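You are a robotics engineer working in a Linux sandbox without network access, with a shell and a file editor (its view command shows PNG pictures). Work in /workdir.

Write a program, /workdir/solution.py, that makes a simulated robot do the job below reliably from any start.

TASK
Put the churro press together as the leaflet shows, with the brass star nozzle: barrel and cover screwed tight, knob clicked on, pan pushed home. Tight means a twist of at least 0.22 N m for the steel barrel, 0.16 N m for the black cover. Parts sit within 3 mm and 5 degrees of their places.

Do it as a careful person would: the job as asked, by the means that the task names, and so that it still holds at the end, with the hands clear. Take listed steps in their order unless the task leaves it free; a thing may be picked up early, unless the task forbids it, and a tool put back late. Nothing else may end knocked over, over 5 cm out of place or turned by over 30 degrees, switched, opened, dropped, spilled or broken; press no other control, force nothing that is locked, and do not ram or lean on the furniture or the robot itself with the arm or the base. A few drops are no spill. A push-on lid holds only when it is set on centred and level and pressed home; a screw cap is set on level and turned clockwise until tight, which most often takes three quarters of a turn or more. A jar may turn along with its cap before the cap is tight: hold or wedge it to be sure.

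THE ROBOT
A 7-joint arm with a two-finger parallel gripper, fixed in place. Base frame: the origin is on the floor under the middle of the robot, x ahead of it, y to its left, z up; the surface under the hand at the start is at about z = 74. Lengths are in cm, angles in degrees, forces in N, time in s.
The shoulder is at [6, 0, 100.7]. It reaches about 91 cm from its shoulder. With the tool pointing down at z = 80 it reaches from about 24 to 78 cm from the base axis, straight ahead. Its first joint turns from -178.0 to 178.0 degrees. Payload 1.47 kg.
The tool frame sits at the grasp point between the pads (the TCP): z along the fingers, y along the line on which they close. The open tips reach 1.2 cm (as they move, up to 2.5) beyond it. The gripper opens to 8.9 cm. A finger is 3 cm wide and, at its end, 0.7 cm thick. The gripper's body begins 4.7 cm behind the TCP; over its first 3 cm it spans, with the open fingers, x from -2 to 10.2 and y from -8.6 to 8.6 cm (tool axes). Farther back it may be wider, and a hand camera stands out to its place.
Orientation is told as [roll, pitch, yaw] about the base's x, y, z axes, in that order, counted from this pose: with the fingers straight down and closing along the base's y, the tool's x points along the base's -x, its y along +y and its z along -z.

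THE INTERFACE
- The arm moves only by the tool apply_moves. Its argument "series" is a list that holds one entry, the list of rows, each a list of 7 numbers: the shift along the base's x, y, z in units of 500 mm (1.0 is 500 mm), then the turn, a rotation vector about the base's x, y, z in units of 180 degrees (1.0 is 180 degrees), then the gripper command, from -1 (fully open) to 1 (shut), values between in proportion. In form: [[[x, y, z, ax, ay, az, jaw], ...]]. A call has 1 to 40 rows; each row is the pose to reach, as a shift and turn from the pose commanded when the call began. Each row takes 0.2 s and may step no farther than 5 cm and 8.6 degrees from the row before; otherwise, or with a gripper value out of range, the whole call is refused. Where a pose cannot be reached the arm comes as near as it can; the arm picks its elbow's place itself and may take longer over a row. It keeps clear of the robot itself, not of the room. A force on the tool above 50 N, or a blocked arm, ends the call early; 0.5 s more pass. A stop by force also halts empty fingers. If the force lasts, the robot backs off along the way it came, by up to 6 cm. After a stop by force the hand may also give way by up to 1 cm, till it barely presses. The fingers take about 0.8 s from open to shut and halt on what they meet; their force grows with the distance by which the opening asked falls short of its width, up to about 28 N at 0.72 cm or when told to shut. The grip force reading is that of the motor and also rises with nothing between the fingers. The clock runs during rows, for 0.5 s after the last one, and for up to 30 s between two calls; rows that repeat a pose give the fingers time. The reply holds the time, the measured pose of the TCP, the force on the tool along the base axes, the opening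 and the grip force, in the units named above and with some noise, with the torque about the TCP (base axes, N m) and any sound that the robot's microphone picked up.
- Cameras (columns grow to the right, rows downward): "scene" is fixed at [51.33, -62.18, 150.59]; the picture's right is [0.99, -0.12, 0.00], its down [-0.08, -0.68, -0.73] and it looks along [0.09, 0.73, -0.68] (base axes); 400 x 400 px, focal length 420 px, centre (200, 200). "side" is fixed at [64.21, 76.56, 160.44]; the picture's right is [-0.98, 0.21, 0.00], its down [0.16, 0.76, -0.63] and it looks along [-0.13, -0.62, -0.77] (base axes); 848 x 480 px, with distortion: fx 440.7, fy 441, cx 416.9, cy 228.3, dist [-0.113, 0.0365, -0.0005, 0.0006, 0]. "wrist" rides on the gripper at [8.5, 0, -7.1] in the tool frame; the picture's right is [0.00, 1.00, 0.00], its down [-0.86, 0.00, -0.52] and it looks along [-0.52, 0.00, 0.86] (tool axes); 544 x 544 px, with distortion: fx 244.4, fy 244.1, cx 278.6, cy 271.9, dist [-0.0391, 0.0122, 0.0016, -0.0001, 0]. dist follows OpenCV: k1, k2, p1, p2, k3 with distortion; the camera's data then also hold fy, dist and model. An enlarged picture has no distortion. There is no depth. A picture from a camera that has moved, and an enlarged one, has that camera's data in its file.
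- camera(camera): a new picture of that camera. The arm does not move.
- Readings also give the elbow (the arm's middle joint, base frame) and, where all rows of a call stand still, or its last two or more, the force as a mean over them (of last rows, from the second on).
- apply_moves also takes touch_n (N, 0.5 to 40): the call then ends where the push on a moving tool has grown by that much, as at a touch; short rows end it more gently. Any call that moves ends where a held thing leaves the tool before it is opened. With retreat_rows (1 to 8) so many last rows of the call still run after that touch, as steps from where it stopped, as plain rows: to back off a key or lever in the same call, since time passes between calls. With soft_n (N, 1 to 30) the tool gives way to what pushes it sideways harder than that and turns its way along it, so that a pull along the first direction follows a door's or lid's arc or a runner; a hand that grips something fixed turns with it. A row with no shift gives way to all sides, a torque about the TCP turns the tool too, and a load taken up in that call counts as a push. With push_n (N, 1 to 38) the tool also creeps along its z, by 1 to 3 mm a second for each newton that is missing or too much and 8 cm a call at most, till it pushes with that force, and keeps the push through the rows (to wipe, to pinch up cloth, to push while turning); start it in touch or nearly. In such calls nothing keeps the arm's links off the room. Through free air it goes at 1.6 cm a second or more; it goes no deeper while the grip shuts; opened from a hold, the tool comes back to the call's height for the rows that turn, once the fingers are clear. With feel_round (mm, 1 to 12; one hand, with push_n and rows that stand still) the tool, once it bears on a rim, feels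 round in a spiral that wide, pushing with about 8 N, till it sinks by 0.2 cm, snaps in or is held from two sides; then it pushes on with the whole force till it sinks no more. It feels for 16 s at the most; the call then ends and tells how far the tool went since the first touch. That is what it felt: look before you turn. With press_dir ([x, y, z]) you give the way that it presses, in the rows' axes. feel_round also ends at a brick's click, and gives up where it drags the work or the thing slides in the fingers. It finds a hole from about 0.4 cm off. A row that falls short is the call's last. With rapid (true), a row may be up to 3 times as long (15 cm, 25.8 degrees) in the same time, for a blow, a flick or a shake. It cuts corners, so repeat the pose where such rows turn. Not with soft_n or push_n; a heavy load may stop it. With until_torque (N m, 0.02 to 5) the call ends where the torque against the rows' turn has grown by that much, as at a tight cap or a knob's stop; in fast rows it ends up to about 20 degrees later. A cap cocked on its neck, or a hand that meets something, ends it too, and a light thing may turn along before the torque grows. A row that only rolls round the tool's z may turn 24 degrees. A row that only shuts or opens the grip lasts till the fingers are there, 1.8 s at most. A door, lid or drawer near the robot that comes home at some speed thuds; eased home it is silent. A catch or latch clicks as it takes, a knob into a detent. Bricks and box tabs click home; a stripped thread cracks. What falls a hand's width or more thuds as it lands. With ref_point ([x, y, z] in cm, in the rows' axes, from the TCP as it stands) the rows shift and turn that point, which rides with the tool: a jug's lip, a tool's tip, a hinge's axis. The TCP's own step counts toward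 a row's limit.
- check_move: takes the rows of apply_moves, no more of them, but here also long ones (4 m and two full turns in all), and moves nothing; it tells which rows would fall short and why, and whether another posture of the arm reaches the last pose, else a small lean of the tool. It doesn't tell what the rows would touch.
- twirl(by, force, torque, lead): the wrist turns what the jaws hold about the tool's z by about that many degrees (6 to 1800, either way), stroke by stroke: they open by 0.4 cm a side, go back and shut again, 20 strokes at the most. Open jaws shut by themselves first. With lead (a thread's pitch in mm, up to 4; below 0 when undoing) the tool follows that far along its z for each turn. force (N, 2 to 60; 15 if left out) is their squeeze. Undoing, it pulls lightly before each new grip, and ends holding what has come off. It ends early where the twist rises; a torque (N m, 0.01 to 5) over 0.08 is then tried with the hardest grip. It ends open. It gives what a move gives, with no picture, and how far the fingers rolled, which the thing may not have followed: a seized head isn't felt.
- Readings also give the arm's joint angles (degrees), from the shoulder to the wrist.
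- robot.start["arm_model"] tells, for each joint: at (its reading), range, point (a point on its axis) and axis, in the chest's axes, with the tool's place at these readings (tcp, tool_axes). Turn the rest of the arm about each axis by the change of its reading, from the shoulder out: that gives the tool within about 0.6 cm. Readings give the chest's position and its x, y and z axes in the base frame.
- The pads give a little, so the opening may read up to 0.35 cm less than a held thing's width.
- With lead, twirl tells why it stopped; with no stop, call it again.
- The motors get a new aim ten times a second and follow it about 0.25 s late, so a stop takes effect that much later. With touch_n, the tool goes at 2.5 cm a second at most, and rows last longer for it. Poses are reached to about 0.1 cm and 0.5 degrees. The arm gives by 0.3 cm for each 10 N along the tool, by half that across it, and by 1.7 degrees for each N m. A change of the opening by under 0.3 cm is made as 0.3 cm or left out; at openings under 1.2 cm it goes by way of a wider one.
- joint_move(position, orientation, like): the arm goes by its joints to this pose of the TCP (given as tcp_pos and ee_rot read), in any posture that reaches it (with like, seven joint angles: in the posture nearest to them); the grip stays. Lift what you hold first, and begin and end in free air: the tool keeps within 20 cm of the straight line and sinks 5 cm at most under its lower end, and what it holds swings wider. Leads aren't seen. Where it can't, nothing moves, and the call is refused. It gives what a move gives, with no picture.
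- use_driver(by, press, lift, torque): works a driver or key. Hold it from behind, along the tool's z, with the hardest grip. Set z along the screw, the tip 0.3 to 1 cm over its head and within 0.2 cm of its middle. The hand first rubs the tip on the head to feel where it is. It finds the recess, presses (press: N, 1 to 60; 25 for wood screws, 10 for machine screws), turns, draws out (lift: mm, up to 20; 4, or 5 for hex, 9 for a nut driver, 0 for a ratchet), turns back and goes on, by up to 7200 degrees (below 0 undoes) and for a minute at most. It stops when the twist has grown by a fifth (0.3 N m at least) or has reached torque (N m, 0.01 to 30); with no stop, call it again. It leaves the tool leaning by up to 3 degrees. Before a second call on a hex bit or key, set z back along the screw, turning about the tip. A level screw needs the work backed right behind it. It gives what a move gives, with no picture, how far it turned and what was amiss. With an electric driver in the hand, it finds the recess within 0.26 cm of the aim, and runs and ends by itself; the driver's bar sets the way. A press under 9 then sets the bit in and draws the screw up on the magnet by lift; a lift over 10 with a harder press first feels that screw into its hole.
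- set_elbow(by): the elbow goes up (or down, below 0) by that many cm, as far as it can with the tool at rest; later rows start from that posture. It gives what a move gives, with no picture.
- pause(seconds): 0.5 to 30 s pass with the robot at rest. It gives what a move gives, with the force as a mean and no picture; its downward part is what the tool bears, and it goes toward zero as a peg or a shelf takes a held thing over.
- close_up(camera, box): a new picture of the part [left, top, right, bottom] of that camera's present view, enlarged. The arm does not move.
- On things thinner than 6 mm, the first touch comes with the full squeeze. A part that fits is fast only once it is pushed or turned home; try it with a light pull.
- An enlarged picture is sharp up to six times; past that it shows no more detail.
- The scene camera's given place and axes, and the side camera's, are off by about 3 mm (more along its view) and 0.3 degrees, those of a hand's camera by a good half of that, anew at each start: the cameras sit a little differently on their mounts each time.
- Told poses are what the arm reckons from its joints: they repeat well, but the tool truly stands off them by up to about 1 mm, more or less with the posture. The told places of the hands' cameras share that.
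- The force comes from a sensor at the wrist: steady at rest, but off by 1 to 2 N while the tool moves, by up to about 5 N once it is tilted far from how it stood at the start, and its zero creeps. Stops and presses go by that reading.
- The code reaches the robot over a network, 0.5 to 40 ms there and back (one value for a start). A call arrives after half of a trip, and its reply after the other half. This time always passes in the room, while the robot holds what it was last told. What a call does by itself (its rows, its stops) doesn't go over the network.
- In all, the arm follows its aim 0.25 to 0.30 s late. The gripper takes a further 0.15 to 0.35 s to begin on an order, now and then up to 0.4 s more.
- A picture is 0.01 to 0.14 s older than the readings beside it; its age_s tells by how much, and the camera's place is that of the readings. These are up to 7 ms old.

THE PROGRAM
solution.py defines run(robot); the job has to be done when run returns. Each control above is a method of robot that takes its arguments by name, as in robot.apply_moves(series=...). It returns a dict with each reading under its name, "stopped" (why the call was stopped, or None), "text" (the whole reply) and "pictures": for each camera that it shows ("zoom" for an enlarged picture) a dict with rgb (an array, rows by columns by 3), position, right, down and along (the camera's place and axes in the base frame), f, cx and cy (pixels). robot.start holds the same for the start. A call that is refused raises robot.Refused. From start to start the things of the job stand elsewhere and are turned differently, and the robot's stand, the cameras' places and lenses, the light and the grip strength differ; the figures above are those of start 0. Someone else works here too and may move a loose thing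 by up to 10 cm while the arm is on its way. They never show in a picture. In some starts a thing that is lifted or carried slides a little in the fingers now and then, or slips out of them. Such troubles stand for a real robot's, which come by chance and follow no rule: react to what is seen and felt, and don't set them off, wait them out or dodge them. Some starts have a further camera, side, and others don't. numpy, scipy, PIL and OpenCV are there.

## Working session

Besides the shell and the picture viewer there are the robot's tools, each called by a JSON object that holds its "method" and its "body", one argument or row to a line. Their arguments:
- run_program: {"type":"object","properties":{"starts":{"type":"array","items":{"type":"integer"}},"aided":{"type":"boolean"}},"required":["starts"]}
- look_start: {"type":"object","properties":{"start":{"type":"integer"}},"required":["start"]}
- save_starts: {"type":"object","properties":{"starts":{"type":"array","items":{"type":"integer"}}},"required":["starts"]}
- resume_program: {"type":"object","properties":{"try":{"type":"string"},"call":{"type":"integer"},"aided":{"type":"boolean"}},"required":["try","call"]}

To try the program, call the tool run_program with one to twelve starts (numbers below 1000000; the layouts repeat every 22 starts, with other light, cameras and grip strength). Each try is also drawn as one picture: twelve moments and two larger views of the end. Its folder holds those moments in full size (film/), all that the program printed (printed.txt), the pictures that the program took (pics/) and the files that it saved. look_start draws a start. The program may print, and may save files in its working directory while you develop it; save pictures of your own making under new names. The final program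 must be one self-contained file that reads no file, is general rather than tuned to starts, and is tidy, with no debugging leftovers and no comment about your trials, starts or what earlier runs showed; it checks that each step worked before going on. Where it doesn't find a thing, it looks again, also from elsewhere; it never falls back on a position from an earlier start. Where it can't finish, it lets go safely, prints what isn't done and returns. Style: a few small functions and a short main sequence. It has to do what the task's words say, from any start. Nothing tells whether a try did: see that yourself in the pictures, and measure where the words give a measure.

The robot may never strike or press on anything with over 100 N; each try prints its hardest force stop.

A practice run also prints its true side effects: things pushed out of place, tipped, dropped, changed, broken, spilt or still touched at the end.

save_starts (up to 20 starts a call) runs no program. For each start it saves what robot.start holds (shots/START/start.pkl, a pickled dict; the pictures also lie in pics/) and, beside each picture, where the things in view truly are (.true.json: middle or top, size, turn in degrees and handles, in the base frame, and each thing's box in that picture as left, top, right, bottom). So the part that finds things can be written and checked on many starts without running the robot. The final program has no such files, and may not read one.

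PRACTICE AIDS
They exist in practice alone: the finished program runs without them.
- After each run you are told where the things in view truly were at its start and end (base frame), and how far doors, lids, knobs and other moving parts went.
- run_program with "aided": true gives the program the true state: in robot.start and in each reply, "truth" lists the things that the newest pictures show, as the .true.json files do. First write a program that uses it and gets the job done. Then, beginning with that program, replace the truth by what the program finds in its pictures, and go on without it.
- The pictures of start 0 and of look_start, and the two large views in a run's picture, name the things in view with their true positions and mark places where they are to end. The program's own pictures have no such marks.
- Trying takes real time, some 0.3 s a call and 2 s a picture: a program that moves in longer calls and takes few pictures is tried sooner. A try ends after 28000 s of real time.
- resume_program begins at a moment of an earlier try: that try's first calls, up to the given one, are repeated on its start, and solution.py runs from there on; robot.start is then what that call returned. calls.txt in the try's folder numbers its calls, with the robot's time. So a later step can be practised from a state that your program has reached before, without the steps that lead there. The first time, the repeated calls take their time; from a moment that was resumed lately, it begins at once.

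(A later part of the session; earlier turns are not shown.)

```bash
cd /workdir && cat src/e_scene.py src/f_plan.py
```

```text
# ---------------------------------------------------------------- what is where

OVERVIEWS = [(50, 32), (72, 7), (50, -18)]
MORE_OVERVIEWS = [(68, -25), (68, 38), (42, 5), (58, 10), (42, -30), (42, 45)]
FAINT, FAIR = 0.18, 0.28  # scores of a match
SURE, EXACT = 0.5, 0.75  # agreements of a fit
SLIDE = 4.5  # how far a part may slide in the fingers


class Scene:
    """The things as last seen, and the looking that keeps them up to date."""

    def __init__(self, arm):
        self.arm = arm
        self.mount_error, self.white, self.view = np.zeros(3), None, None
        self.table = self.stand = self.leaflet = None
        self.loose, self.fitted = {}, {}
        self.held = self.in_hand = self.plan = None
        self.shunned = []

    def placed(self, but=()):
        """Every known thing that is not in the hand, as (pose, blocks)."""
        things = {**self.loose, **self.fitted}
        placed = [(pose, SHAPES[name].blocks) for name, pose in things.items() if name not in but]
        if self.stand is not None:
            pieces = {"stand": (self.stand, STAND), "plate": (self.stand @ shift(PLATE_MIDDLE), PLATE.blocks)}
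            placed += [piece for name, piece in pieces.items() if name not in but]
        if self.leaflet is not None:
            placed.append((self.leaflet, LEAFLET))
        return placed

    def hand(self):
        return [(self.arm.pose, PALM + finger_blocks(self.arm.gap))]

    def screens(self, but=()):
        """What may hide a thing from the camera."""
        held = [(self.arm.pose @ self.in_hand, SHAPES[self.held].blocks)] if self.held not in (None, *but) else []
        return Solids(self.hand() + held + self.placed(but))

    def level_at(self, point):
        if self.stand is not None:
            x, y, _ = carry(inverse(self.stand), point)
            if abs(x - PLATE_MIDDLE) < 9 and abs(y) < 7:
                return TABLE + PLATE_TOP
        return TABLE

    def doubt(self, name, pose):
        """The height of a thing that lies flat on the table or the plate is known."""
        return LEVEL if abs(SHAPES[name].lowest(pose) - self.level_at(carry(pose, SHAPES[name].middle))) < 0.03 else RESTING

    def inside_table(self, point):
        return cv2.pointPolygonTest(self.table, (float(point[0]), float(point[1])), True)

    def picture(self):
        picture = self.arm.ask("camera", camera="wrist")["pictures"]["wrist"]
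        view = View.of(picture, self.mount_error, self.white)
        if self.white is None:
            self.white = view.white = table_colour(view)
        return view

    def close_up(self, points, margin):
        """An enlarged picture that holds some points."""
        pixels = self.arm.wrist_pixels(np.vstack([points + margin * way for way in (X, -X, Y, -Y)]))
        size = self.arm.picture_size
        half = np.clip(np.ptp(pixels, axis=0).max() / 2, size / 12, size / 2)
        middle = np.clip((pixels.min(0) + pixels.max(0)) / 2, half, size - half)
        picture = self.arm.ask("close_up", camera="wrist", box=[int(value) for value in (*middle - half, *middle + half)])
        self.view = View.of(picture["pictures"]["zoom"], self.mount_error, self.white)
        return self.view

    def measure(self, name, shape, pose, doubt, reach=1.0, axes=np.eye(3)):
        """Fit a shape that is within the reach of a pose to a close-up; gives (agreement, pose)."""
        view, screens = self.close_up(carry(pose, shape.skin), reach), self.screens((name,))
        coarse = view.reduced(carry(pose, shape.middle), 40 / shape.span ** 0.5)
        matched = match(coarse, shape, pose, reach, screens)[1]
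        guesses = refine(coarse, shape, matched, doubt, screens, 0.3, axes)[1], matched, pose
        return best(refine(view, shape, guess, doubt, screens, 0.1, axes) for guess in guesses)

    def measure_slid(self):
        """Fit the held part, which may have slid down between the pads and swung there; gives (agreement, pose)."""
        shape, tool, screens = SHAPES[self.held], self.arm.pose, self.screens((self.held,))
        pose, down = tool @ self.in_hand, unit(tool[2, 1] * tool[:3, 1] - UP)
        view = self.close_up(np.vstack([carry(pose, shape.skin) + slide * down for slide in (0, SLIDE)]), 0.5)
        coarse = view.reduced(carry(pose, shape.middle), 40 / shape.span ** 0.5)
        guesses = [shift(*slide * down) @ about(tool[:3, 3], turn(tool[:3, 1], swing)) @ pose
                   for slide in np.arange(0, SLIDE, 0.4) for swing in range(-20, 21, 10)]
        guesses = sorted((match(coarse, shape, guess, 0.3, screens) for guess in guesses), key=lambda guess: -guess[0])
        guesses = [refine(coarse, shape, guess, IN_HAND, screens, 0.4, tool[:3, :3])[1] for _, guess in guesses[:5]]
        return best(refine(view, shape, guess, IN_HAND, screens, 0.1, tool[:3, :3]) for guess in guesses)

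    def inspect(self, name, pose):
        """Tell from a close-up how a thing lies near a pose; gives (score, pose)."""
        shape, screens = SHAPES[name], self.screens((name,))
        view = self.close_up(carry(pose, shape.skin), 2.5)
        coarse = view.reduced(carry(pose, shape.middle), 30 / shape.span ** 0.5)
        if shape.lowest(pose) > TABLE + 3:
            pose = match(coarse, shape, pose, 1.0, screens)[1]
        else:
            pose = detect(coarse, shape, carry(pose, shape.middle), self.level_at, screens)[1]
        flat = refine(view, shape, pose, self.doubt(name, pose), screens, 0.2)
        askew = refine(view, shape, refine(coarse, shape, pose, ASKEW, screens, 0.6)[1], ASKEW, screens, 0.2)
        agreement, pose = askew if askew[0] > flat[0] + 0.15 and shape.lowest(askew[1]) > TABLE - 0.2 else flat
        return agreement * match(coarse, shape, pose, 0.2, screens)[0] * self.has_room(name, pose), pose

    def has_room(self, name, pose):
        """Whether a thing could lie in a pose: up on the press, or neither in nor on top of another thing."""
        points = carry(pose, SHAPES[name].skin)
        points[:, 2] = SHAPES[name].lowest(pose) + 0.9
        others = Solids(FURNITURE + self.placed((name,)))
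        return points[0, 2] > TABLE + 4 or np.mean(others.distance(points) < -0.05) < 0.3

    def search(self, view, name, on_stand=False):
        """Guesses, as (score, pose), of where a thing lies in an overview, away from the known things."""
        shape, but = SHAPES[name], (name, "stand", "plate") if on_stand else (name,)
        allowed = table_mask(view) & ~view.covered(view.hand + self.placed(but))
        screens = Solids(view.hand + self.placed((name,)))
        guesses = [detect(view, shape, spot, self.level_at, screens) for spot in likely_spots(view, shape, allowed, 4)]
        return sorted((guess for guess in guesses if self.has_room(name, guess[1])), key=lambda guess: -guess[0])[:2]

    def take_stock(self, views, names):
        """Find things in some overviews; the surest claims its place first."""
        guesses = {name: self.best_guess(views, name) for name in names}
        while guesses:
            name = max(guesses, key=lambda key: guesses[key][0])
            score, pose = guesses.pop(name)
            if score < FAIR:
                return
            self.loose[name] = pose
            taken = Solids([(pose, SHAPES[name].blocks)])
            for other, (_, guess) in guesses.items():
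                if guess is not None and taken.distance(carry(guess, SHAPES[other].skin)).min() < 0:
                    guesses[other] = self.best_guess(views, other)

    def best_guess(self, views, name):
        guesses = [pose for view in views for _, pose in self.search(view, name)]
        return best((self.support(views, name, pose) or 0.0, pose) for pose in guesses)

    def support(self, views, name, pose):
        """How well the overviews that show a pose bear it out; None if none shows it."""
        shape, scores = SHAPES[name], []
        for view in views:
            screens = Solids(view.hand + self.placed((name,)))
            if view.outline(shape, pose, screens)[3] > 0.6:
                scores.append(match(view, shape, pose, 0.6, screens)[0])
        return np.mean(scores) if scores else None

    def refresh(self, view):
        """Look for the things that are missing, or that an overview does not show where they were."""
        doubted = {name: pose for name, pose in self.loose.items() if (self.support([view], name, pose) or 1) < FAINT}
        self.loose = {name: pose for name, pose in self.loose.items() if name not in doubted}
        self.take_stock([view], [name for name in SHAPES if name not in (*self.loose, *self.fitted)])
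        self.loose = doubted | self.loose

    def overview(self):
        view = self.picture()
        view.hand = self.hand()
        return view

    def find_table(self, views):
        corners = np.vstack([view.on_level(table_corners(view), TABLE)[:, :2] for view in views])
        self.table = cv2.convexHull(np.float32(corners))

    def find_stand(self, views):
        found = []
        for view in views:
            screens = Solids(view.hand)
            for spot in likely_spots(view, PLATE, table_mask(view), 2):
                score, plate = detect(view, PLATE, spot, lambda _: TABLE, screens)
                for yaw in (0, 180):
                    stand = shift(*plate[:2, 3], TABLE) @ turn(UP, heading(plate[:, 0]) + yaw) @ shift(-PLATE_MIDDLE)
                    found.append((score * match(view, BOSS, stand @ shift(z=BOSS_TOP - BOSS.height), 0.8, screens)[0], stand))
        score, stand = best(found)
        self.stand = stand if score > FAIR ** 2 else None
        return self.stand is not None

    def find_leaflet(self, views):
        score, foot = best(leaflet_foot(view) for view in views)
        self.leaflet = foot @ turn(Y, LEAFLET_LEAN) if score > 0.15 else None
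# ---------------------------------------------------------------- planning

PAD_POINTS = list(itertools.product((0, -0.5, 0.5, -1, 1), (1.5, 0.95, 0.7, 0.45, 0.25)))
LINK_RADIUS = 4.6
HOVER = 4.0  # over the table, before a part is set down


@dataclass(frozen=True)
class Plan:
    """Take a part from the start pose to the goal pose, with the tool at the hold in the part's own frame."""
    cost: float
    hold: np.ndarray = None
    opening: float = 0.0
    start: np.ndarray = None
    goal: np.ndarray = None
    final: bool = False


@cache
def holds(name):
    """The ways to hold a part, as (cost, hold, opening), the firmest first."""
    part, shape, found = PARTS[name], SHAPES[name], []
    surface = np.vstack([shape.faces, *(corner[0] for corner in shape.corners)])
    for (rank, grip), lean, (aside, depth) in itertools.product(enumerate(part.grips), part.leans, PAD_POINTS):
        hold = shift(*grip) @ tool_axes(0, lean) @ shift(-aside, 0, depth - tip_reach(part.width))
        if Solids([(hold, PALM + finger_blocks(part.width + 0.3))]).room(surface) > 0.03:
            cost = 0.1 * rank + 0.6 * abs(aside) + 0.7 / depth
            found += [(cost, hold, part.width + 1.6), (cost + 0.8, hold, part.width + 0.8)]
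    return sorted(found, key=lambda way: way[0])


class Site:
    """A pose of a part, and how well the hand can work there."""

    def __init__(self, scene, name, poses, final=False):
        part, self.kinematics, self.shunned = PARTS[name], scene.arm.kinematics, scene.shunned
        self.width, self.poses = part.width, np.array(poses)
        self.before = shift(*approach(scene, name)) if final else shift(z=HOVER)
        supports = ("plate", "stand", *scene.fitted) if final else ("plate",) * (scene.level_at(poses[0][:3, 3]) > TABLE)
        self.solids = Solids(FURNITURE + scene.placed((name,)))
        self.neighbours = Solids([(shift(z=-1000), PLATE.blocks)] + scene.placed((name, *supports)))

    def cheapest(self, hold, opening, bound):
        """The cheapest of the poses for a hold, as (cost, pose), if one costs less than the bound."""
        tools, choice = self.poses @ hold, None
        costs = self.rough_costs(tools, opening, bound)
        for index in np.argsort(costs):
            if costs[index] >= bound:
                break
            if (cost := costs[index] + self.closer_cost(tools[index], opening, bound - costs[index])) < bound:
                bound, choice = cost, self.poses[index]
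        return bound, choice

    def rough_costs(self, tools, opening, bound):
        slack = np.minimum(self.kinematics.slack(self.before @ tools), self.kinematics.slack(tools))
        lean = np.degrees(np.arccos(np.clip(-tools[:, 2, 2], -1, 1)))
        outward = (unit(np.cross(tools[:, :3, 1], -UP)) * unit(tools[:, :3, 3] * [1, 1, 0])).sum(1)
        costs = (lean / 35) ** 2 + (tools[:, 2, 1] / 0.2) ** 2 + 0.4 * (1 - outward) + 0.5 / np.maximum(slack, 0.1)
        costs += 5 * np.minimum(unit(CAMERA) @ tools[:, 2, :3].T - 0.3, 0) ** 2
        for tool in self.shunned:
            costs += 1.5 * (np.abs(tools - tool) < [0.4, 0.4, 0.4, 2]).all((1, 2))
        costs[(slack < 0.4) | (lean > 85) | (costs > bound)] = np.inf
        fair = np.flatnonzero(np.isfinite(costs))
        if len(fair):
            tips = [(x, side * (gap / 2 + out), tip_reach(gap), 1) for gap, out in ((self.width, 0), (opening, 0.7))
                    for side in (-1, 1) for x in (-PAD, 0, PAD)]
            points = (tools[fair] @ np.transpose(tips)).transpose(0, 2, 1)[..., :3].reshape(-1, 3)
            costs[fair[self.solids.distance(points).reshape(len(fair), -1).min(1) < 0.11]] = np.inf
        return costs

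    def closer_cost(self, tool, opening, bound):
        fingers, cost = carry(tool, finger_skin(opening)), 0.0
        for solids, points, least, ample in ((self.neighbours, fingers, 0.2, 1.5), (self.solids, fingers, 0.11, 0.11),
                                             (self.solids, carry(tool, HAND_SKIN), 0.4, 2.5)):
            room = min(solids.room(points - back * tool[:3, 2], ample) for back in (0, 3, 6))
            cost += 0.7 / max(room, least) - 0.7 / ample
            if room < least or cost > bound:
                return np.inf
        postures = [self.kinematics.solve(pose) for pose in (tool, self.before @ tool)]
        if any(joints is None for joints in postures) or np.abs(postures[0] - postures[1]).max() > 45:
            return np.inf
        if self.solids.room(self.kinematics.links(postures[0])[1], 10) < LINK_RADIUS + 1:
            return np.inf
        return cost + max(((joints[3:] / [160, 120, 110, 160]) ** [24, 2, 4, 6]).sum() + np.exp(-(joints[5] / 12) ** 2)
                          for joints in postures)


def approach(scene, name):
    """From a part's place to where it is held just before it goes in."""
    return 0.3 * UP - PAN_RUN * scene.stand[:3, 0] if name == "pan" else (PARTS[name].entry - PARTS[name].seat + 0.3) * UP


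def spun(name, pose, rolls=(0,)):
    """The poses in which a part looks the same, also tipped up over either side."""
    shape = SHAPES[name]
    tipped = [about((0, -np.sign(roll) * (shape.radius + shape.core[1]), 0), turn(X, roll)) for roll in rolls]
    return [pose @ turn(UP, yaw) @ tip for yaw in range(0, 360, 15 if shape.round else 180) for tip in tipped]


def free_spot(scene, name, near):
    """A place on the table within easy reach, well away from other things."""
    spots = np.array([(x, y, TABLE + 1) for x in range(38, 64, 2) for y in range(-40, 45, 2)
                      if 42 < np.hypot(x, y) < 64 and scene.inside_table((x, y)) > 5 + SHAPES[name].span])
    if not len(spots):
        raise Setback("no free spot on the table")
    room = np.minimum(Solids(scene.placed((name,))).distance(spots), 8 + SHAPES[name].span)
    way = np.linalg.norm(spots - near[:3, 3], axis=1) + np.linalg.norm(spots - scene.stand[:3, 3], axis=1)
    return spots[np.argmax(room - 0.04 * way - 0.2 * np.abs(np.hypot(*spots.T[:2]) - 54)), :2]


def handy_poses(name, spot, lean):
    """Poses on a spot from which a part is easy to take again: the pan endwise, no part with its top far away."""
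    yaws = (-15, 0, 15, 165, 180, 195) if name == "pan" else range(75, 286, 15) if lean % 180 else range(0, 360, 15)
    level = TABLE + 0.9 * (lean in PARTS[name].halfway)
    return [SHAPES[name].resting(*spot, level, lean, heading(spot) + yaw) @ turn(UP, roll)
            for yaw in yaws for roll in ((0, 180) if lean % 180 else (0,))]


def on_press(scene, name, height):
    return scene.stand @ shift(PAN_HOME if name == "pan" else 0, 0, height)


def make_plan(scene, name, detour):
    """The best next move of a part: to its place, or at the cost of a detour to where and how it is easier to take.

    With no cost for a detour, the part is only to be moved aside.
    """
    part, shape, lying = PARTS[name], SHAPES[name], scene.loose[name]
    spot, plan = free_spot(scene, name, lying), Plan(detour + 45)
    goals = [(0, spun(name, on_press(scene, name, part.seat)), True)] if detour else []
    goals += [(detour + 12 * np.ceil(lean / 100) + lean / 30, handy_poses(name, spot, lean), False)
              for lean in (*shape.leans, *part.halfway) if lean < tilt(lying) + 20]
    for extra, poses, final in goals:
        source = Site(scene, name, spun(name, lying, (0,) if final and name == "pan" else part.rolls))
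        target = Site(scene, name, poses, final)
        for cost, hold, opening in holds(name):
            if extra + cost > plan.cost:
                break
            if final and part.twist and np.abs(hold[:2, 2:]).max() > 0.01:
                continue
            left = plan.cost - extra - cost
            if np.isfinite(target.rough_costs(target.poses @ hold, opening, left)).any():
                taking, start = source.cheapest(hold, opening, left)
                putting, goal = target.cheapest(hold, opening, left - taking) if start is not None else (0, None)
                if goal is not None:
                    plan = Plan(extra + cost + taking + putting, hold, opening, start, goal, final)
    if plan.hold is None:
        raise Setback(f"no way to take the {name}")
    return plan


def hemmed_in(scene, name):
    """Whether the press, as it will stand when a part's turn comes, leaves no good way to take that part."""
    earlier, later = list(itertools.takewhile(lambda other: other != name, PARTS)), copy.copy(scene)
    if name not in scene.loose or distance(scene.loose[name], scene.stand) > 18:
        return False
    later.fitted = {other: on_press(scene, other, PARTS[other].home) for other in earlier}
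    later.loose = {other: pose for other, pose in scene.loose.items() if other not in earlier}
    try:
        return make_plan(later, name, 0).cost > make_plan(scene, name, 0).cost + 3
    except Setback:
        return True
```

```bash
cd /workdir && cat src/g_moves.py src/h_hands.py
```

```text
# ---------------------------------------------------------------- moving about

STRAY = 10  # how far a loose thing may have been moved unseen


def raised(kinematics, tool, height):
    """The tool's pose at no less than a height, drawn in as far as the reach demands."""
    tool = shift(z=max(0, height - tool[2, 3])) @ tool
    while height > TABLE and kinematics.slack(tool) < 1:
        tool = shift(*-unit(tool[:3, 3] * [1, 1, 0])) @ tool
    return tool


def straightened(kinematics, start, end, splits):
    """Postures from one to another, with more in between that keep the tool on an even course."""
    if not splits:
        return [start, end]
    poses = np.array([kinematics.forward(joints)[0] for joints in (start, end, (start + end) / 2)])
    first, last, middle = Rotation.from_matrix(poses[:, :3, :3]).as_quat()
    wanted = (poses[0] + poses[1]) / 2
    wanted[:2, 3] = unit(unit(poses[:2, :2, 3]).sum(0)) * np.hypot(*poses[:2, :2, 3].T).mean()
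    wanted[:3, :3] = Rotation.from_quat(first * np.sign(first @ middle) + last * np.sign(last @ middle)).as_matrix()
    if (half := kinematics.solve(wanted, (start + end) / 2)) is None:
        return [start, end]
    return straightened(kinematics, start, half, splits - 1) + straightened(kinematics, half, end, splits - 1)[1:]


def way_is_clear(scene, postures, solids, least, ample):
    """Whether hand, load and arm keep their distance along some postures; near the ends less will do."""
    arm, rooms, places = scene.arm, [], []
    points = np.vstack([HAND_SKIN, finger_skin(round(arm.gap, 1))] +
                       ([carry(scene.in_hand, SHAPES[scene.held].skin)] if scene.held else []))
    for start, end in zip(postures, postures[1:]):
        for joints in np.linspace(start, end, 3 + int(np.abs(end - start).max() / 3)):
            tool, balls = arm.kinematics.links(joints)
            rooms.append(min(solids.room(carry(tool, points)), solids.room(balls, 10) - LINK_RADIUS))
            places.append(tool[:3, 3])
            if rooms[-1] < least:
                return False
    needs = [0.7 * rooms[i] - 0.1 + 0.15 * np.linalg.norm(np.array(places) - places[i], axis=1) for i in (0, -1)]
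    return (rooms >= np.minimum(np.minimum(*needs), ample)).all()


def clear_leg(scene, start, end, *room):
    ways = (straightened(scene.arm.kinematics, start, end, splits) for splits in range(3))
    return next((way[1:] for way in ways if way_is_clear(scene, way, *room)), None)


def maybe_taken(scene):
    """The room that loose parts may take up by now: anywhere near where they were seen, or anywhere at all."""
    unseen = max([3] + [SHAPES[name].height for name in PARTS if name not in (*scene.loose, *scene.fitted, scene.held)])
    placed = [(shift(z=unseen) @ pose, blocks) for pose, blocks in FURNITURE]
    for name in PARTS.keys() & scene.loose.keys():
        x, y, z = carry(scene.loose[name], SHAPES[name].skin).T
        placed.append((shift(x.mean(), y.mean()), [drum(STRAY + np.hypot(np.ptp(x), np.ptp(y)) / 2, TABLE, z.max())]))
    return placed


def route(scene, tool, ample=3.5):
    """Postures that lead to a pose, no higher than it takes to clear what is in between."""
    arm, kinematics = scene.arm, scene.arm.kinematics
    near = Solids(FURNITURE + scene.placed()), -2, 0.6 * ample
    far = Solids(maybe_taken(scene) + scene.placed()), 0.5, ample
    if (goal := kinematics.solve(tool)) is None:
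        return None
    for height in (TABLE, *range(82, 125, 3)):
        up, over = raised(kinematics, arm.pose, height), raised(kinematics, tool, height)
        way = [arm.joints, arm.joints if distance(up, arm.pose) < 0.01 else kinematics.solve(up, arm.joints),
               kinematics.solve(over, goal), goal]
        if any(joints is None for joints in way):
            continue
        legs = zip(way, way[1:], (near, far if distance(up, over) > 10 else near, near))
        legs = [clear_leg(scene, start, end, *room) for start, end, room in legs if np.abs(end - start).max() > 0.1]
        if all(legs):
            return sum(legs, [])
    return route(scene, tool, ample - 1.2) if ample > 2 else None


def travel(scene, tool):
    if (postures := route(scene, tool)) is None:
        raise Setback("no clear way for the arm")
    for joints in postures:
        scene.arm.swing(joints)


def viewpoint(point, far, yaw, slant=0.0):
    """The tool's pose with the camera that far from a point, looking down at it and back by the slant."""
    axes = tool_axes(yaw, CAMERA_LEAN - slant)
    return shift(*point + far * carry(axes @ turn(Y, -CAMERA_LEAN), -UP)) @ axes @ shift(*-CAMERA)


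def each_view(scene, tools):
    """Go to each of some poses of the tool in turn, leaving out those that the arm has no way to."""
    for tool in tools:
        if np.hypot(*tool[:2, 3]) > 30 and route(scene, tool) is not None:
            travel(scene, tool)
            yield tool


def overviews(scene, places):
    tools = [viewpoint(np.array([x, y, TABLE]), 42, heading([x - 6, y])) for x, y in places]
    return (scene.overview() for _ in each_view(scene, tools))


def sides(scene, point, far):
    ways = (0, 22), (0, -22), (60, 22), (-60, 22), (60, -22), (-60, -22), (0, -40)
    return each_view(scene, [viewpoint(point, far, heading(point) + aside, slant) for aside, slant in ways])


def survey(scene):
    """Find the stand, the leaflet and the loose things."""
    views = list(overviews(scene, OVERVIEWS))
    more = overviews(scene, MORE_OVERVIEWS)
    while not scene.find_stand(views):
        views.append(next(more, None))
        if views[-1] is None:
            raise Setback("the stand is nowhere to be seen")
    scene.find_table(views)
    scene.find_leaflet(views)
    scene.take_stock(views, SHAPES)
    while len(scene.loose) < len(SHAPES) and (view := next(more, None)):
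        scene.refresh(view)


def confirm(scene, name):
    """Look at a part and its neighbours from close by; tells whether it lies where it is thought to."""
    for _ in itertools.islice(sides(scene, carry(scene.loose[name], SHAPES[name].middle), 30), 3):
        scene.refresh(scene.overview())
        score, pose = scene.inspect(name, scene.loose[name])
        if score > FAIR:
            scene.loose[name] = pose
            return True
    del scene.loose[name]
    return False


def locate(scene, name):
    """Make sure where and how a part lies; search the table and the press for it if need be."""
    last = scene.loose.get(name, scene.arm.pose)
    if name in scene.loose and confirm(scene, name):
        return
    for view in overviews(scene, sorted(OVERVIEWS + MORE_OVERVIEWS, key=lambda xy: np.hypot(*(xy - last[:2, 3])))):
        guesses = [pose for on_stand in (False, True) for score, pose in scene.search(view, name, on_stand) if score > FAINT]
        guesses = [scene.inspect(name, pose) for pose in (*guesses, on_press(scene, name, PARTS[name].seat))]
        score, pose = best(guesses)
        if score > FAINT:
            scene.loose[name] = pose
            if confirm(scene, name):
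                return
    raise Setback(f"the {name} is nowhere to be seen")


def calibrate(scene):
    """Find how the camera sits on its mount, and where the boss is, from views of the boss from three sides."""
    top, rows, sights = shift(z=BOSS_TOP), [], []
    for yaw, aside, back in ((-80, 2, 3), (0, 0, -2), (80, -2, 3)):
        boss = scene.stand @ top
        travel(scene, shift(*boss[:3, 3]) @ tool_axes(heading(boss[:, 3]) + yaw) @ shift(-2 - back, aside, -5))
        agreement, seen = scene.measure("stand", BORE, boss, FREE)
        if agreement < 0.8:
            raise Setback("the boss is not clear to see")
        ray = unit(seen[:3, 3] - scene.view.eye)
        weights = np.eye(3) - 0.7 * np.outer(ray, ray)
        rows.append(weights @ np.c_[np.eye(3)[:, :2], -scene.view.camera[:3, :3]])
        sights.append(weights @ (seen[:3, 3] - boss[2, 3] * UP))
    x, y, *error = np.linalg.lstsq(np.vstack(rows), np.hstack(sights), rcond=None)[0]
    scene.stand[:2, 3] = x, y
    scene.mount_error += error
# ---------------------------------------------------------------- taking and putting

def back_off(arm, by=4.0):
    goal = arm.pose @ shift(z=-by)
    if not arm.slide(goal):
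        arm.slide(goal)


def held_pose(scene):
    return scene.arm.pose @ scene.in_hand


def bring(scene, pose, **options):
    """Take the held part straight to a pose; tells whether nothing stopped it."""
    free = scene.arm.slide(pose @ inverse(scene.in_hand), **options)
    if "left the tool" in scene.arm.reading["text"]:
        raise Setback(f"the {scene.held} has slipped out")
    return free


def unscrew(arm):
    """Undo the held part until it is off its thread."""
    for _ in range(3):
        if "come off" in arm.call("twirl", by=-1440, lead=-10 * THREAD_PITCH)["text"]:
            return
    arm.grip(0)


def lift(scene):
    """Draw the held part off the table, or out of the press."""
    part = PARTS[scene.held]
    x, y, z = carry(inverse(scene.stand), held_pose(scene)[:3, 3])
    if part.twist and np.hypot(x, y) < 1 and part.home - 1 < z < part.seat + 0.25:
        unscrew(scene.arm)
    ways = [max(part.entry + 1 - z, 1) * UP if np.hypot(x, y) < 2 else 3 * UP]
    if scene.held == "pan" and x > PAN_HOME - PAN_RUN and abs(y) < 2:
        ways = [(PAN_HOME - PAN_RUN - 2 - x) * scene.stand[:3, 0] + 0.2 * UP, 3 * UP]
    if not all(bring(scene, shift(*way) @ held_pose(scene), pace=0.5, touch_n=15) for way in ways):
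        raise Setback(f"the {scene.held} is caught")


def pinpoint(scene, name):
    """Measure a loose part from close by, until two looks agree."""
    for _ in range(3):
        before = scene.loose[name]
        agreement, pose = scene.measure(name, SHAPES[name], before, scene.doubt(name, before))
        if agreement < SURE:
            break
        scene.loose[name] = pose
        if distance(before, pose) < 0.4:
            return
    raise Setback(f"the {name} is not where it was")


def take(scene, name, plan):
    """Look once more from close by, grip the part and lift it."""
    arm, part = scene.arm, PARTS[name]
    scene.plan, grasp = plan, inverse(scene.loose[name]) @ plan.start @ plan.hold
    arm.grip(plan.opening)
    depth = min(tip_reach(part.width) - carry(inverse(plan.hold), SHAPES[name].skin)[:, 2].min(), 5)
    travel(scene, plan.start @ plan.hold @ shift(z=-depth - 2.5))
    pinpoint(scene, name)
    tool = scene.loose[name] @ grasp
    if not all(arm.slide(tool @ shift(z=-back), touch_n=5) for back in (depth + 0.7, 0.5, 0)) and distance(arm.pose, tool) > 0.3:
        back_off(arm)
        raise Setback(f"the fingers met something at the {name}")
    arm.grip(0)
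    if abs(arm.gap - part.width) > 0.5:
        arm.grip(plan.opening)
        back_off(arm)
        raise Setback(f"the fingers missed the {name}")
    del scene.loose[name]
    scene.held, scene.in_hand = name, shift(*carry(inverse(arm.pose), tool[:3, 3]) * [1, 0, 1]) @ inverse(plan.hold)
    lift(scene)


def see_hold(scene):
    """See how the held part sits in the fingers; tells whether that is plain."""
    name, tool = scene.held, scene.arm.pose
    agreement, pose = scene.measure(name, SHAPES[name], held_pose(scene), IN_HAND, 0.5, tool[:3, :3])
    if agreement < EXACT and (slid := scene.measure_slid())[0] > agreement + 0.05:
        agreement, pose = slid
    if agreement > SURE:
        scene.in_hand = inverse(tool) @ pose
    return agreement > SURE


def check_hold(scene):
    """Make sure of the held part, and make up for it if it has slid."""
    meant = held_pose(scene)
    if abs(scene.arm.gap - PARTS[scene.held].width) > 0.5 or not see_hold(scene):
        raise Setback(f"the {scene.held} has slipped")
    if distance(meant, held_pose(scene)) > 0.5:
        bring(scene, meant, touch_n=6)


def let_go(scene):
    opening = max(scene.plan.opening, min(scene.arm.gap + 0.8, FULL_GAP))
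    depth = tip_reach(opening) - carry(scene.in_hand, SHAPES[scene.held].skin)[:, 2].min()
    scene.arm.grip(opening)
    scene.held = None
    back_off(scene.arm, min(depth, 5) + 2)


def lower(scene, goal):
    """Lower the held part until it bears on the table, and leave it there."""
    name = scene.held
    if bring(scene, shift(z=0.8) @ goal, pace=0.5, touch_n=4):
        bring(scene, shift(z=-1.5) @ goal, pace=0.15, touch_n=3)
    let_go(scene)
    scene.loose[name] = goal


def set_down(scene, goal):
    travel(scene, shift(z=HOVER) @ goal @ inverse(scene.in_hand))
    check_hold(scene)
    lower(scene, goal)


def put_back(scene):
    """Put the held part down the way up that it lay before, however it may have slid in the fingers."""
    see_hold(scene)
    lift(scene)
    spot, before = free_spot(scene, scene.held, scene.arm.pose), scene.plan.start
    way_up = turn(UP, heading(spot) - heading(before[:, 3])) @ before
    way_up = shift(*-carry(way_up, SHAPES[scene.held].middle)) @ way_up
    goal = shift(*spot, TABLE - SHAPES[scene.held].lowest(way_up)) @ way_up
    travel(scene, shift(z=6) @ goal @ inverse(scene.in_hand))
    lower(scene, goal)


def free_hand(scene):
    """After a setback: get rid of what is still held, and keep in mind which grasp it was."""
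    if scene.plan:
        scene.shunned += [scene.plan.start @ scene.plan.hold, scene.plan.goal @ scene.plan.hold]
    for way in (put_back, put_back, let_go):
        if scene.arm.call("pause", seconds=1.5)["finger_gap"] < 0.3 or not scene.held:
            break
        try:
            way(scene)
        except Setback as trouble:
            print(f"Setback: {trouble}.")
    scene.held = scene.plan = None
```

```bash
cd /workdir && cat src/i_steps.py; echo -------; cat x_log.py; echo ------; cat x_drop.py; echo -----; cat td.py; echo ----; cat off.py; cat lg.sh; cat ed.py; cat build.sh
```

```text
# ---------------------------------------------------------------- fitting

def line_up(scene, goal):
    """Hold the part just over its place, going by pictures of both from the same posture; gives the place."""
    part, (mate, shape, height) = PARTS[scene.held], PARTS[scene.held].mate
    over = shift(z=part.entry - part.seat + 2) @ goal @ inverse(scene.in_hand)
    back = SHAPES[scene.held].radius + 3.3 if SHAPES[scene.held].height > SLIDE else 4
    travel(scene, raised(scene.arm.kinematics, shift(*-back * unit(np.cross(over[:3, 1], -UP))) @ over, over[2, 3]))
    check_hold(scene)
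    agreement, seen = scene.measure(mate, shape, {"stand": scene.stand, **scene.fitted}[mate] @ shift(z=height), LEVEL, 0.5)
    if agreement < SURE:
        raise Setback(f"the {mate} is not clear to see")
    goal = shift(*seen[:2, 3] - goal[:2, 3]) @ goal
    for above in (1.0, 0.4, 0.3):
        bring(scene, shift(z=part.entry - part.seat + above) @ goal, pace=1.5, touch_n=6)
    return goal


def set_on(scene, goal):
    """Lower the held part onto the press, feeling round where it is caught."""
    name = scene.held
    for _ in range(3):
        bring(scene, shift(z=-0.6) @ line_up(scene, goal), pace=0.2, touch_n=4)
        for allowed in (-1 if PARTS[name].twist else 0.12, 0.25):
            if held_pose(scene)[2, 3] > goal[2, 3] + allowed:
                scene.arm.push_down(6, 3, feel_round=3)
        if held_pose(scene)[2, 3] > goal[2, 3] + 0.25:
            see_hold(scene)
        if held_pose(scene)[2, 3] < goal[2, 3] + 0.25 and scene.arm.gap > 0.3:
            return
        lift(scene)
    raise Setback(f"the {name} does not go on")


def grip_anew(scene):
    """Let the held part stand on the press, and take it as planned if it has slid."""
    arm, plan = scene.arm, scene.plan
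    tool = shift(*held_pose(scene)[:2, 3] - plan.goal[:2, 3]) @ plan.goal @ plan.hold
    if distance(tool, arm.pose) > 0.45 or np.linalg.norm(turn_between(tool, arm.pose)) > 3:
        arm.grip(plan.opening)
        arm.slide(tool, pace=0.5, touch_n=5)
        arm.grip(0)
        scene.in_hand = inverse(arm.pose) @ tool @ inverse(plan.hold)


def screw_down(scene):
    """Turn the held part until it is tight; one that is tight too soon sits cocked."""
    rolled = 0
    for _ in range(3):
        reply = scene.arm.call("twirl", by=720, torque=PARTS[scene.held].twist, lead=10 * THREAD_PITCH)
        rolled += reply["fingers rolled"]
        if "rose to the torque" in reply["text"]:
            if rolled > 540:
                return
            break
    scene.arm.grip(0)
    raise Setback(f"the {scene.held} does not take the thread")


def press(scene, name, gap, axes, is_home):
    """Push a part down with the finger tips, harder and harder until it is home."""
    arm = scene.arm
    tool = shift(*on_press(scene, name, PARTS[name].home + SHAPES[name].height)[:3, 3]) @ axes @ shift(z=-tip_reach(gap))
    arm.slide(shift(z=2.5) @ tool)
    arm.grip(gap)
    arm.slide(tool, pace=0.15, touch_n=3)
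    for force in (10, 20, 30, 38):
        arm.push_down(force, 10)
        if home := is_home(arm.pose[2, 3] - tool[2, 3]):
            break
    back_off(arm, 3)
    arm.grip(6)
    if not home:
        raise Setback(f"the {name} does not go home")


def slide_in(scene, goal):
    """Run the held pan between the rails, trying to either side if it meets them, and push it up to the stop."""
    ahead, aside = scene.stand[:3, :2].T
    before = shift(*approach(scene, "pan")) @ goal
    travel(scene, shift(*3 * UP - 2 * ahead) @ before @ inverse(scene.in_hand))
    check_hold(scene)
    for offset in (0, 0.15, -0.15, 0.3, -0.3):
        bring(scene, shift(*offset * aside) @ before, touch_n=5)
        if bring(scene, shift(*offset * aside + (PAN_RUN - 0.5) * ahead) @ before, pace=0.3, touch_n=10):
            break
    else:
        raise Setback("the pan does not go between the rails")
    bring(scene, shift(z=-0.8) @ held_pose(scene), pace=0.1, touch_n=2)
    for force in (5, 12):
        stopped = not bring(scene, shift(*1.5 * ahead) @ held_pose(scene), pace=0.1, touch_n=force)
        if stopped and (goal - held_pose(scene))[:3, 3] @ ahead < 0.35:
            return
    raise Setback("the pan does not go home")


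def check_place(scene, name):
    """See that a part sits in its place, from other sides too if it is not plain."""
    home = on_press(scene, name, PARTS[name].home)
    for _ in itertools.chain([None], sides(scene, carry(home, SHAPES[name].middle), 25)):
        agreement, seen = scene.measure(name, SHAPES[name], home, RESTING, 0.5)
        if agreement > SURE and distance(seen, home) < 0.3:
            return
    del scene.fitted[name]
    raise Setback(f"the {name} is not in its place")


def fit(scene, plan):
    """Put the held part in its place and make it fast."""
    arm, name = scene.arm, scene.held
    arm.clicked = False
    (slide_in if name == "pan" else set_on)(scene, plan.goal)
    if PARTS[name].twist:
        grip_anew(scene)
        screw_down(scene)
    scene.loose[name] = held_pose(scene)
    let_go(scene)
    if name == "gasket":
        press(scene, name, 3.8, tool_axes(heading(np.cross(arm.pose[:3, 1], -UP))), lambda left: left < 0.15)
    if name == "knob":
        press(scene, name, 0.0, shift(*-arm.pose[:3, 3]) @ arm.pose, lambda left: arm.clicked)
    del scene.loose[name]
    scene.fitted[name] = on_press(scene, name, PARTS[name].home)
    check_place(scene, name)


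# ---------------------------------------------------------------- the job

def move(scene, name, detour):
    """Take a part once: to its place if that can be done, else to a better spot on the table."""
    locate(scene, name)
    plan = make_plan(scene, name, detour)
    take(scene, name, plan)
    if plan.final:
        fit(scene, plan)
    else:
        set_down(scene, plan.goal)


def attempt(scene, step, *arguments):
    """Run a step; tells whether it worked, and leaves the hand free if not."""
    try:
        step(scene, *arguments)
        return True
    except Setback as trouble:
        print(f"Setback: {trouble}.")
        free_hand(scene)
        return False


def assemble(scene):
    if not any(attempt(scene, survey) and attempt(scene, calibrate) for _ in range(3)):
        return
    for name in PARTS:
        for other in PARTS:
            if other != name and hemmed_in(scene, other):
                attempt(scene, move, other, 0)
        if not any(attempt(scene, move, name, 6 + 3 * count) and name in scene.fitted for count in range(9)):
            return


def run(robot):
    scene = Scene(Arm(robot))
    try:
        assemble(scene)
        next(overviews(scene, OVERVIEWS), None)
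    except Setback as trouble:
        print(f"Stopped: {trouble}.")
    left = [name for name in PARTS if name not in scene.fitted]
    print(f"Not done: {', '.join(left)}." if left else "The churro press is put together.")
-------
import pickle, time, os
np.set_printoptions(suppress=True,precision=2,linewidth=200)
_call=Arm.call; _N=[0]
def _log(*a): print(f"[{_N[0]}]",*a,flush=True)
_ask=Arm.ask
def ask(self,control,**k):
    _N[0]+=1
    try: return _ask(self,control,**k)
    except Setback as e:
        _log('REFUSED',control,k,self.joints,e); raise
Arm.ask=ask
def call(self,control,**k):
    r=_call(self,control,**k)
    if control=='joint_move' and np.abs(np.array(k['like'])-r['joint angles']).max()>8: _log('POSTURE',np.array(k['like']),np.array(r['joint angles']))
    opts={a:b for a,b in k.items() if a not in('series','position','orientation','like')}
    if opts or r['stopped'] or (control=='apply_moves' and not np.any(np.array(k['series'][0])[:,:6])):
        extra=[l for l in r['text'].split('\n') if not l.startswith(('time','tcp_pos','ee_rot','ft_','mean force','finger_gap','gripper_force','joint','elbow','chest'))]
        _log(control[:5],opts,np.array(r['tcp_pos']),'F',np.array(r['ft_force']),'T',np.array(r['ft_torque']),'gap',r['finger_gap'],r['gripper_force'],' | '.join(e[:170].replace('the force on the tool changed by as much as was asked; the commanded pose now lies on the row\'s line, as far along as the tool got','TOUCH') for e in extra))
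    return r
Arm.call=call
def _bgr(view): return np.ascontiguousarray(np.uint8(np.clip(view.image[:,:,::-1],0,255)))
def _draw(im,view,shape,pose,solids,col):
    for u in view.outline(shape,pose,solids)[1]: cv2.circle(im,tuple(np.int32(u*16)),20,col,-1,cv2.LINE_AA,4)
_measure=Scene.measure
def measure(self,name,shape,pose,doubt,reach=1.0,axes=np.eye(3)):
    a,p=_measure(self,name,shape,pose,doubt,reach,axes)
    m=shape.middle; d=axes.T@(carry(p,m)-carry(pose,m))
    _log('  measure',name,'held' if name==self.held else '',f"{a:.2f}",'at',p[:3,3],'d',d,'turn',axes.T@turn_between(pose,p))
    im=_bgr(self.view); _draw(im,self.view,shape,p,self.screens((name,)),(0,255,0))
    cv2.imwrite(f"m{_N[0]:03d}_{name.replace(' ','_')}.jpg",im)
    v=self.view
    pickle.dump(dict(image=np.uint8(v.image),camera=v.camera,focal=v.focal,centre=v.centre,white=v.white,name=name,guess=pose,fit=p,doubt=doubt,reach=reach,axes=axes,state=_state(self)),open(f"m{_N[0]:03d}.pkl",'wb'))
    return a,p
Scene.measure=measure
_slid=Scene.measure_slid
def measure_slid(self):
    a,p=_slid(self); shape=SHAPES[self.held]; tool=self.arm.pose; was=tool@self.in_hand; m=shape.middle
    _log('  SLID?',self.held,f"{a:.2f}",'d',tool[:3,:3].T@(carry(p,m)-carry(was,m)),'turn',tool[:3,:3].T@turn_between(was,p))
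    im=_bgr(self.view); _draw(im,self.view,shape,p,self.screens((self.held,)),(0,255,0)); cv2.imwrite(f"m{_N[0]:03d}_slid.jpg",im)
    return a,p
Scene.measure_slid=measure_slid
def _state(s): return dict({k:getattr(s,k) for k in('mount_error','white','stand','leaflet','table','loose','fitted','held','in_hand','shunned')},pose=s.arm.pose,gap=s.arm.gap,jaw=s.arm.jaw,joints=s.arm.joints)
def mark(s,label):
    _log('==',label,'t',s.arm.reading['time']); pickle.dump(_state(s),open(f"s{_N[0]:03d}.pkl",'wb'))
def restore(robot,path,first):
    st=pickle.load(open(path,'rb')); now=robot.start
    class R: start=pickle.load(open(f'/workdir/shots/{first}/start.pkl','rb'))
    arm=Arm(R); arm.robot=robot; arm.jaw=st.pop('jaw'); st.pop("pose"); st.pop("gap"); st.pop("joints",0)
    arm.call('pause',seconds=0.5)
    s=Scene(arm); s.__dict__.update(st); return s
def describe(p):
    a,b=p.start@p.hold,p.goal@p.hold
    f=lambda t:f"lean {tilt(t@FINGERS_DOWN):.0f} cam {heading(np.cross(t[:3,1],-UP)):.0f}"
    return f"cost {p.cost:.1f} final {p.final} from {p.start[:3,3]} tilt {tilt(p.start):.0f} pick[{f(a)}] put[{f(b)}] goal {p.goal[:3,3]} tcp {p.hold[:3,3]} open {p.opening:.1f}"
_plan=make_plan
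def make_plan(scene,name,*a,**k):
    p=_plan(scene,name,*a,**k)
    if a[0]: _log('PLAN',name,describe(p))
    return p

_inspect=Scene.inspect
def inspect(self,name,pose):
    a,p=_inspect(self,name,pose); shape=SHAPES[name]
    _log('  inspect',name,f"{a:.2f}",'mid',carry(p,shape.middle),f"tilt {tilt(p):.0f}",'moved',carry(p,shape.middle)-carry(pose,shape.middle),f"was {tilt(pose):.0f}")
    im=_bgr(self.view); _draw(im,self.view,shape,p,self.screens((name,)),(0,255,0)); cv2.imwrite(f"i{_N[0]:03d}_{name}.jpg",im); v=self.view
    pickle.dump(dict(image=np.uint8(v.image),camera=v.camera,focal=v.focal,centre=v.centre,white=v.white,name=name,guess=pose,fit=p,state=_state(self)),open(f"i{_N[0]:03d}.pkl",'wb'))
    return a,p
Scene.inspect=inspect
_stock=Scene.take_stock
def take_stock(self,views,names):
    _stock(self,views,names)
    if names: _log('STOCK',{n:(*map(float,carry(self.loose[n],SHAPES[n].middle)[:2].round(1)),round(tilt(self.loose[n])),round(float(self.support(views,n,self.loose[n]) or 0),2)) if n in self.loose else None for n in names})
Scene.take_stock=take_stock
_over=Scene.overview
def overview(self):
    v=_over(self)
    pickle.dump(dict(image=np.uint8(v.image),camera=v.camera,focal=v.focal,centre=v.centre,white=v.white,name='',state=_state(self)),open(f"o{_N[0]:03d}.pkl",'wb'))
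    return v
Scene.overview=overview
def _wrap(fn):
    f=globals()[fn]
    def g(scene,*a,**k):
        if fn in('move','fit'): mark(scene,f"{fn} {a[0] if fn=='move' else scene.held} cpu {time.process_time():.0f}")
        r=f(scene,*a,**k)
        if fn=='calibrate': _log('CAL',scene.mount_error,scene.stand[:3,3],round(heading(scene.stand[:,0]),2),'leaflet',None if scene.leaflet is None else scene.leaflet[:2,3])
        if fn in('set_on','screw_down','slide_in'): _log(' ',fn,'foot',carry(inverse(scene.stand),held_pose(scene)[:3,3]))
        return r
    globals()[fn]=g
for _f in('move','fit','calibrate','set_on','screw_down','slide_in'): _wrap(_f)
_lines=[]
import builtins
def print(*a,**k):
    s=' '.join(map(str,a))
    with open('log.txt','a') as f: f.write((s if s.startswith('[') else f'[{_N[0]}] !! {s}')+'\n')
    if not s.startswith('['): builtins.print(f'[{_N[0]}]',s,flush=True)
------
# practice only: drops parts on purpose and saves close-ups with the truth
NAMES={'brass star nozzle':'nozzle','orange gasket':'gasket','white plunger':'plunger','wooden palm disc':'disc','steel drip pan':'pan','steel barrel':'barrel','black cover':'cover','red knob':'knob','nozzle block':'nozzle block'}
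_T={}
_ask2=Arm.ask
def ask2(self,control,**k):
    r=_ask2(self,control,**k)
    t=r.get('truth')
    if t is not None:
        for x in (t['things'] if isinstance(t,dict) else t):
            if x['name'] in NAMES: _T[NAMES[x['name']]]=x
    return r
Arm.ask=ask2
def _v(v): return dict(image=np.uint8(v.image),camera=v.camera,focal=v.focal,centre=v.centre,white=v.white)
def run(robot):
    rng=np.random.default_rng(int(1000*abs(robot.start['pictures']['wrist']['f']))%100000)
    s=Scene(Arm(robot)); arm=s.arm
    survey(s); calibrate(s)
    names=list(PARTS); rng.shuffle(names)
    for name in names:
        try:
            locate(s,name); src=s.loose[name]
            plan=make_plan(s,name,6); take(s,name,plan)
            if rng.random()<0.65: at=carry(s.stand,[rng.uniform(-15,-3),rng.uniform(-8,8),0])
            else: at=s.stand[:3,3]+(src[:3,3]-s.stand[:3,3])*rng.uniform(0.25,0.8)
            goal=shift(at[0],at[1],TABLE+rng.uniform(10,20))@shift(*-plan.goal[:3,3])@plan.goal
            travel(s,raised(arm.kinematics,goal@inverse(s.in_hand),80))
            arm.jaw=-1.0 if name!='gasket' else 0.5
            v=unit(s.stand[:3,3]-src[:3,3])*[1,1,0]*0.4
            arm.rows([np.r_[v*i,0,0,0] for i in range(1,5)])
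            s.held=None; arm.call('pause',seconds=3); arm.grip(FULL_GAP if rng.random()<.5 else 0)
            _T.pop(name,None); ov=[]
            for view in overviews(s,sorted(OVERVIEWS+MORE_OVERVIEWS,key=lambda xy:np.hypot(*(xy-at[:2])))):
                ov.append(dict(_v(view),state=pickle.loads(pickle.dumps(_state(s)))))
                if name in _T and len(ov)>1 or len(ov)>4: break
            if name not in _T: print('lost',name); continue
            t=_T[name]; mid=np.array(t['centre']); cu=[]
            if mid[2]<73: print('fell',name); continue
            pose=shift(*mid-SHAPES[name].middle)
            for _ in itertools.islice(sides(s,mid,30),3):
                o=s.overview(); r=SHAPES[name].span+2.5
                view=s.close_up(mid[None],r); cu.append(dict(_v(view),state=pickle.loads(pickle.dumps(_state(s))),over=_v(o)))
            pickle.dump(dict(name=name,truth=_T[name],all=dict(_T),overviews=ov,closeups=cu),open(f'drop_{name}.pkl','wb'))
            _log('DROP',name,_T[name])
            sh=SHAPES[name]; s.loose[name]=sh.resting(mid[0],mid[1],TABLE,t['tilt'],0)
            try: s.loose[name]=s.inspect(name,s.loose[name])[1]
            except Exception as e: print(e)
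        except Setback as e:
            print(name,e); free_hand(s)
-----
from dev import *
import sys
from multiprocessing import Pool
def scene_of(st):
    class A: pose=st['pose']; gap=st['gap']
    s=Scene(A); s.__dict__.update({k:v for k,v in st.items() if k not in('pose','gap','joints','jaw')}); return s
def view_of(d): return View(np.float32(d['image']),d['camera'],d['focal'],d['centre'],d['white'])
FILES=sorted(glob.glob('/workdir/runs/03[5-9]*/drop_*.pkl'),key=lambda f:f.split('drop_')[1]+f)
def err(name,pose,t):
    tl=tilt(pose); tt=t['tilt']
    if name in('gasket','disc'): tl,tt=min(tl,180-tl),min(tt,180-tt)
    return carry(pose,SHAPES[name].middle)-t['centre'],tl-tt
def one(f):
    d=pickle.load(open(f,'rb')); name,t=d['name'],d['truth']; out=f"{f.split('/')[3][9:]:>2} {name:7} z{t['centre'][2]} t{t['tilt']:<3}"
    for o in d['overviews'][-2:]:
        s=scene_of(o['state']); v=view_of(o); v.hand=s.hand()
        g=[x for on in (False,True) for x in s.search(v,name,on)]
        good=[sc for sc,p in g if np.linalg.norm(err(name,p,t)[0][:2])<2.5]; bad=[sc for sc,p in g if np.linalg.norm(err(name,p,t)[0][:2])>=2.5]
        out+=f" ov {max(good,default=0):.2f}/{max(bad,default=0):.2f}"
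    for c in d['closeups']:
        s=scene_of(c['state']); v=view_of(c); s.close_up=lambda *a:v
        sc,p=s.inspect(name,SHAPES[name].resting(*t['centre'][:2],TABLE)); e,a=err(name,p,t)
        out+=f" | {sc:.2f} e{np.linalg.norm(e):.1f} a{a:+.0f}"
    return out
if __name__=='__main__':
    with Pool(2) as P:
        for l in P.imap(one,FILES): print(l)
----
from dev import *
np.set_printoptions(suppress=True,precision=2,linewidth=200)
def offline(path,first):
    st=pickle.load(open(path,'rb')); st=st.get('state',st)
    class R: start=pickle.load(open(f'/workdir/shots/{first}/start.pkl','rb'))
    arm=Arm(R); pose=st.pop('pose'); j=st.pop('joints',None)
    if j is None: j=arm.kinematics.solve(pose)
    def put(pose,j):
        arm.reading=dict(arm.reading,tcp_pos=pose[:3,3],ee_rot=Rotation.from_matrix((pose@FINGERS_DOWN)[:3,:3]).as_euler('xyz',degrees=True)); arm.reading['joint angles']=j
    arm.reading=dict(arm.reading,finger_gap=st.pop('gap')); st.pop('jaw',0); put(pose,j)
    def swing(j): print('swing',j,arm.kinematics.forward(j)[0][:3,3]); put(arm.kinematics.forward(j)[0],j)
    arm.swing=swing
    s=Scene(arm); s.__dict__.update(st); return s
#!/bin/bash
# lg.sh run [from to]: compact log
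awk -v a=${2:-0} -v b=${3:-99999} '{n=substr($1,2)+0} n>=a&&n<=b' runs/$1/log.txt | grep -v "apply {} .*[0-9] $\|apply {'touch_n': [56]}.*[0-9] $" | sed -e "s/ T \[[^]]*\]//; s/'press_dir': \[0, 0, -1\]//; s/; the commanded pose.*//; s/it sank and bears again, or is held from two sides/SANK/; s/the tool went since the first touch/went/; s/stopped in row [0-9]*: //; s/  */ /g; s/stopped: the twist at the wrist rose to the torque asked for/TIGHT/; s/turn \[-\?0\. -\?0\. *[-0-9.]* *\]//" | cut -c1-175
def sub(f,a,b):
    f='/workdir/'+f; s=open(f).read(); assert s.count(a)==1,(f,a,s.count(a)); open(f,'w').write(s.replace(a,b))
def between(f,a,b,new):
    """replace from the start of a up to (not including) b; b None = end of file"""
    f='/workdir/'+f; s=open(f).read(); assert s.count(a)==1,(f,a,s.count(a)); i=s.index(a); j=len(s) if b is None else s.index(b,i+1)
    open(f,'w').write(s[:i]+new+s[j:])
#!/bin/bash
# build.sh [extra files]: joins the modules into solution.py
python3 - "$@" <<'PY'
import sys,glob
parts=[open(f).read().strip('\n') for f in sorted(glob.glob('/workdir/src/*.py'))]
open('/workdir/core.py','w').write('\n\n\n'.join(parts)+'\n')
parts+=[open(f).read().strip('\n') for f in sys.argv[1:]]
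open('/workdir/solution.py','w').write('\n\n\n'.join(parts)+'\n')
PY
```

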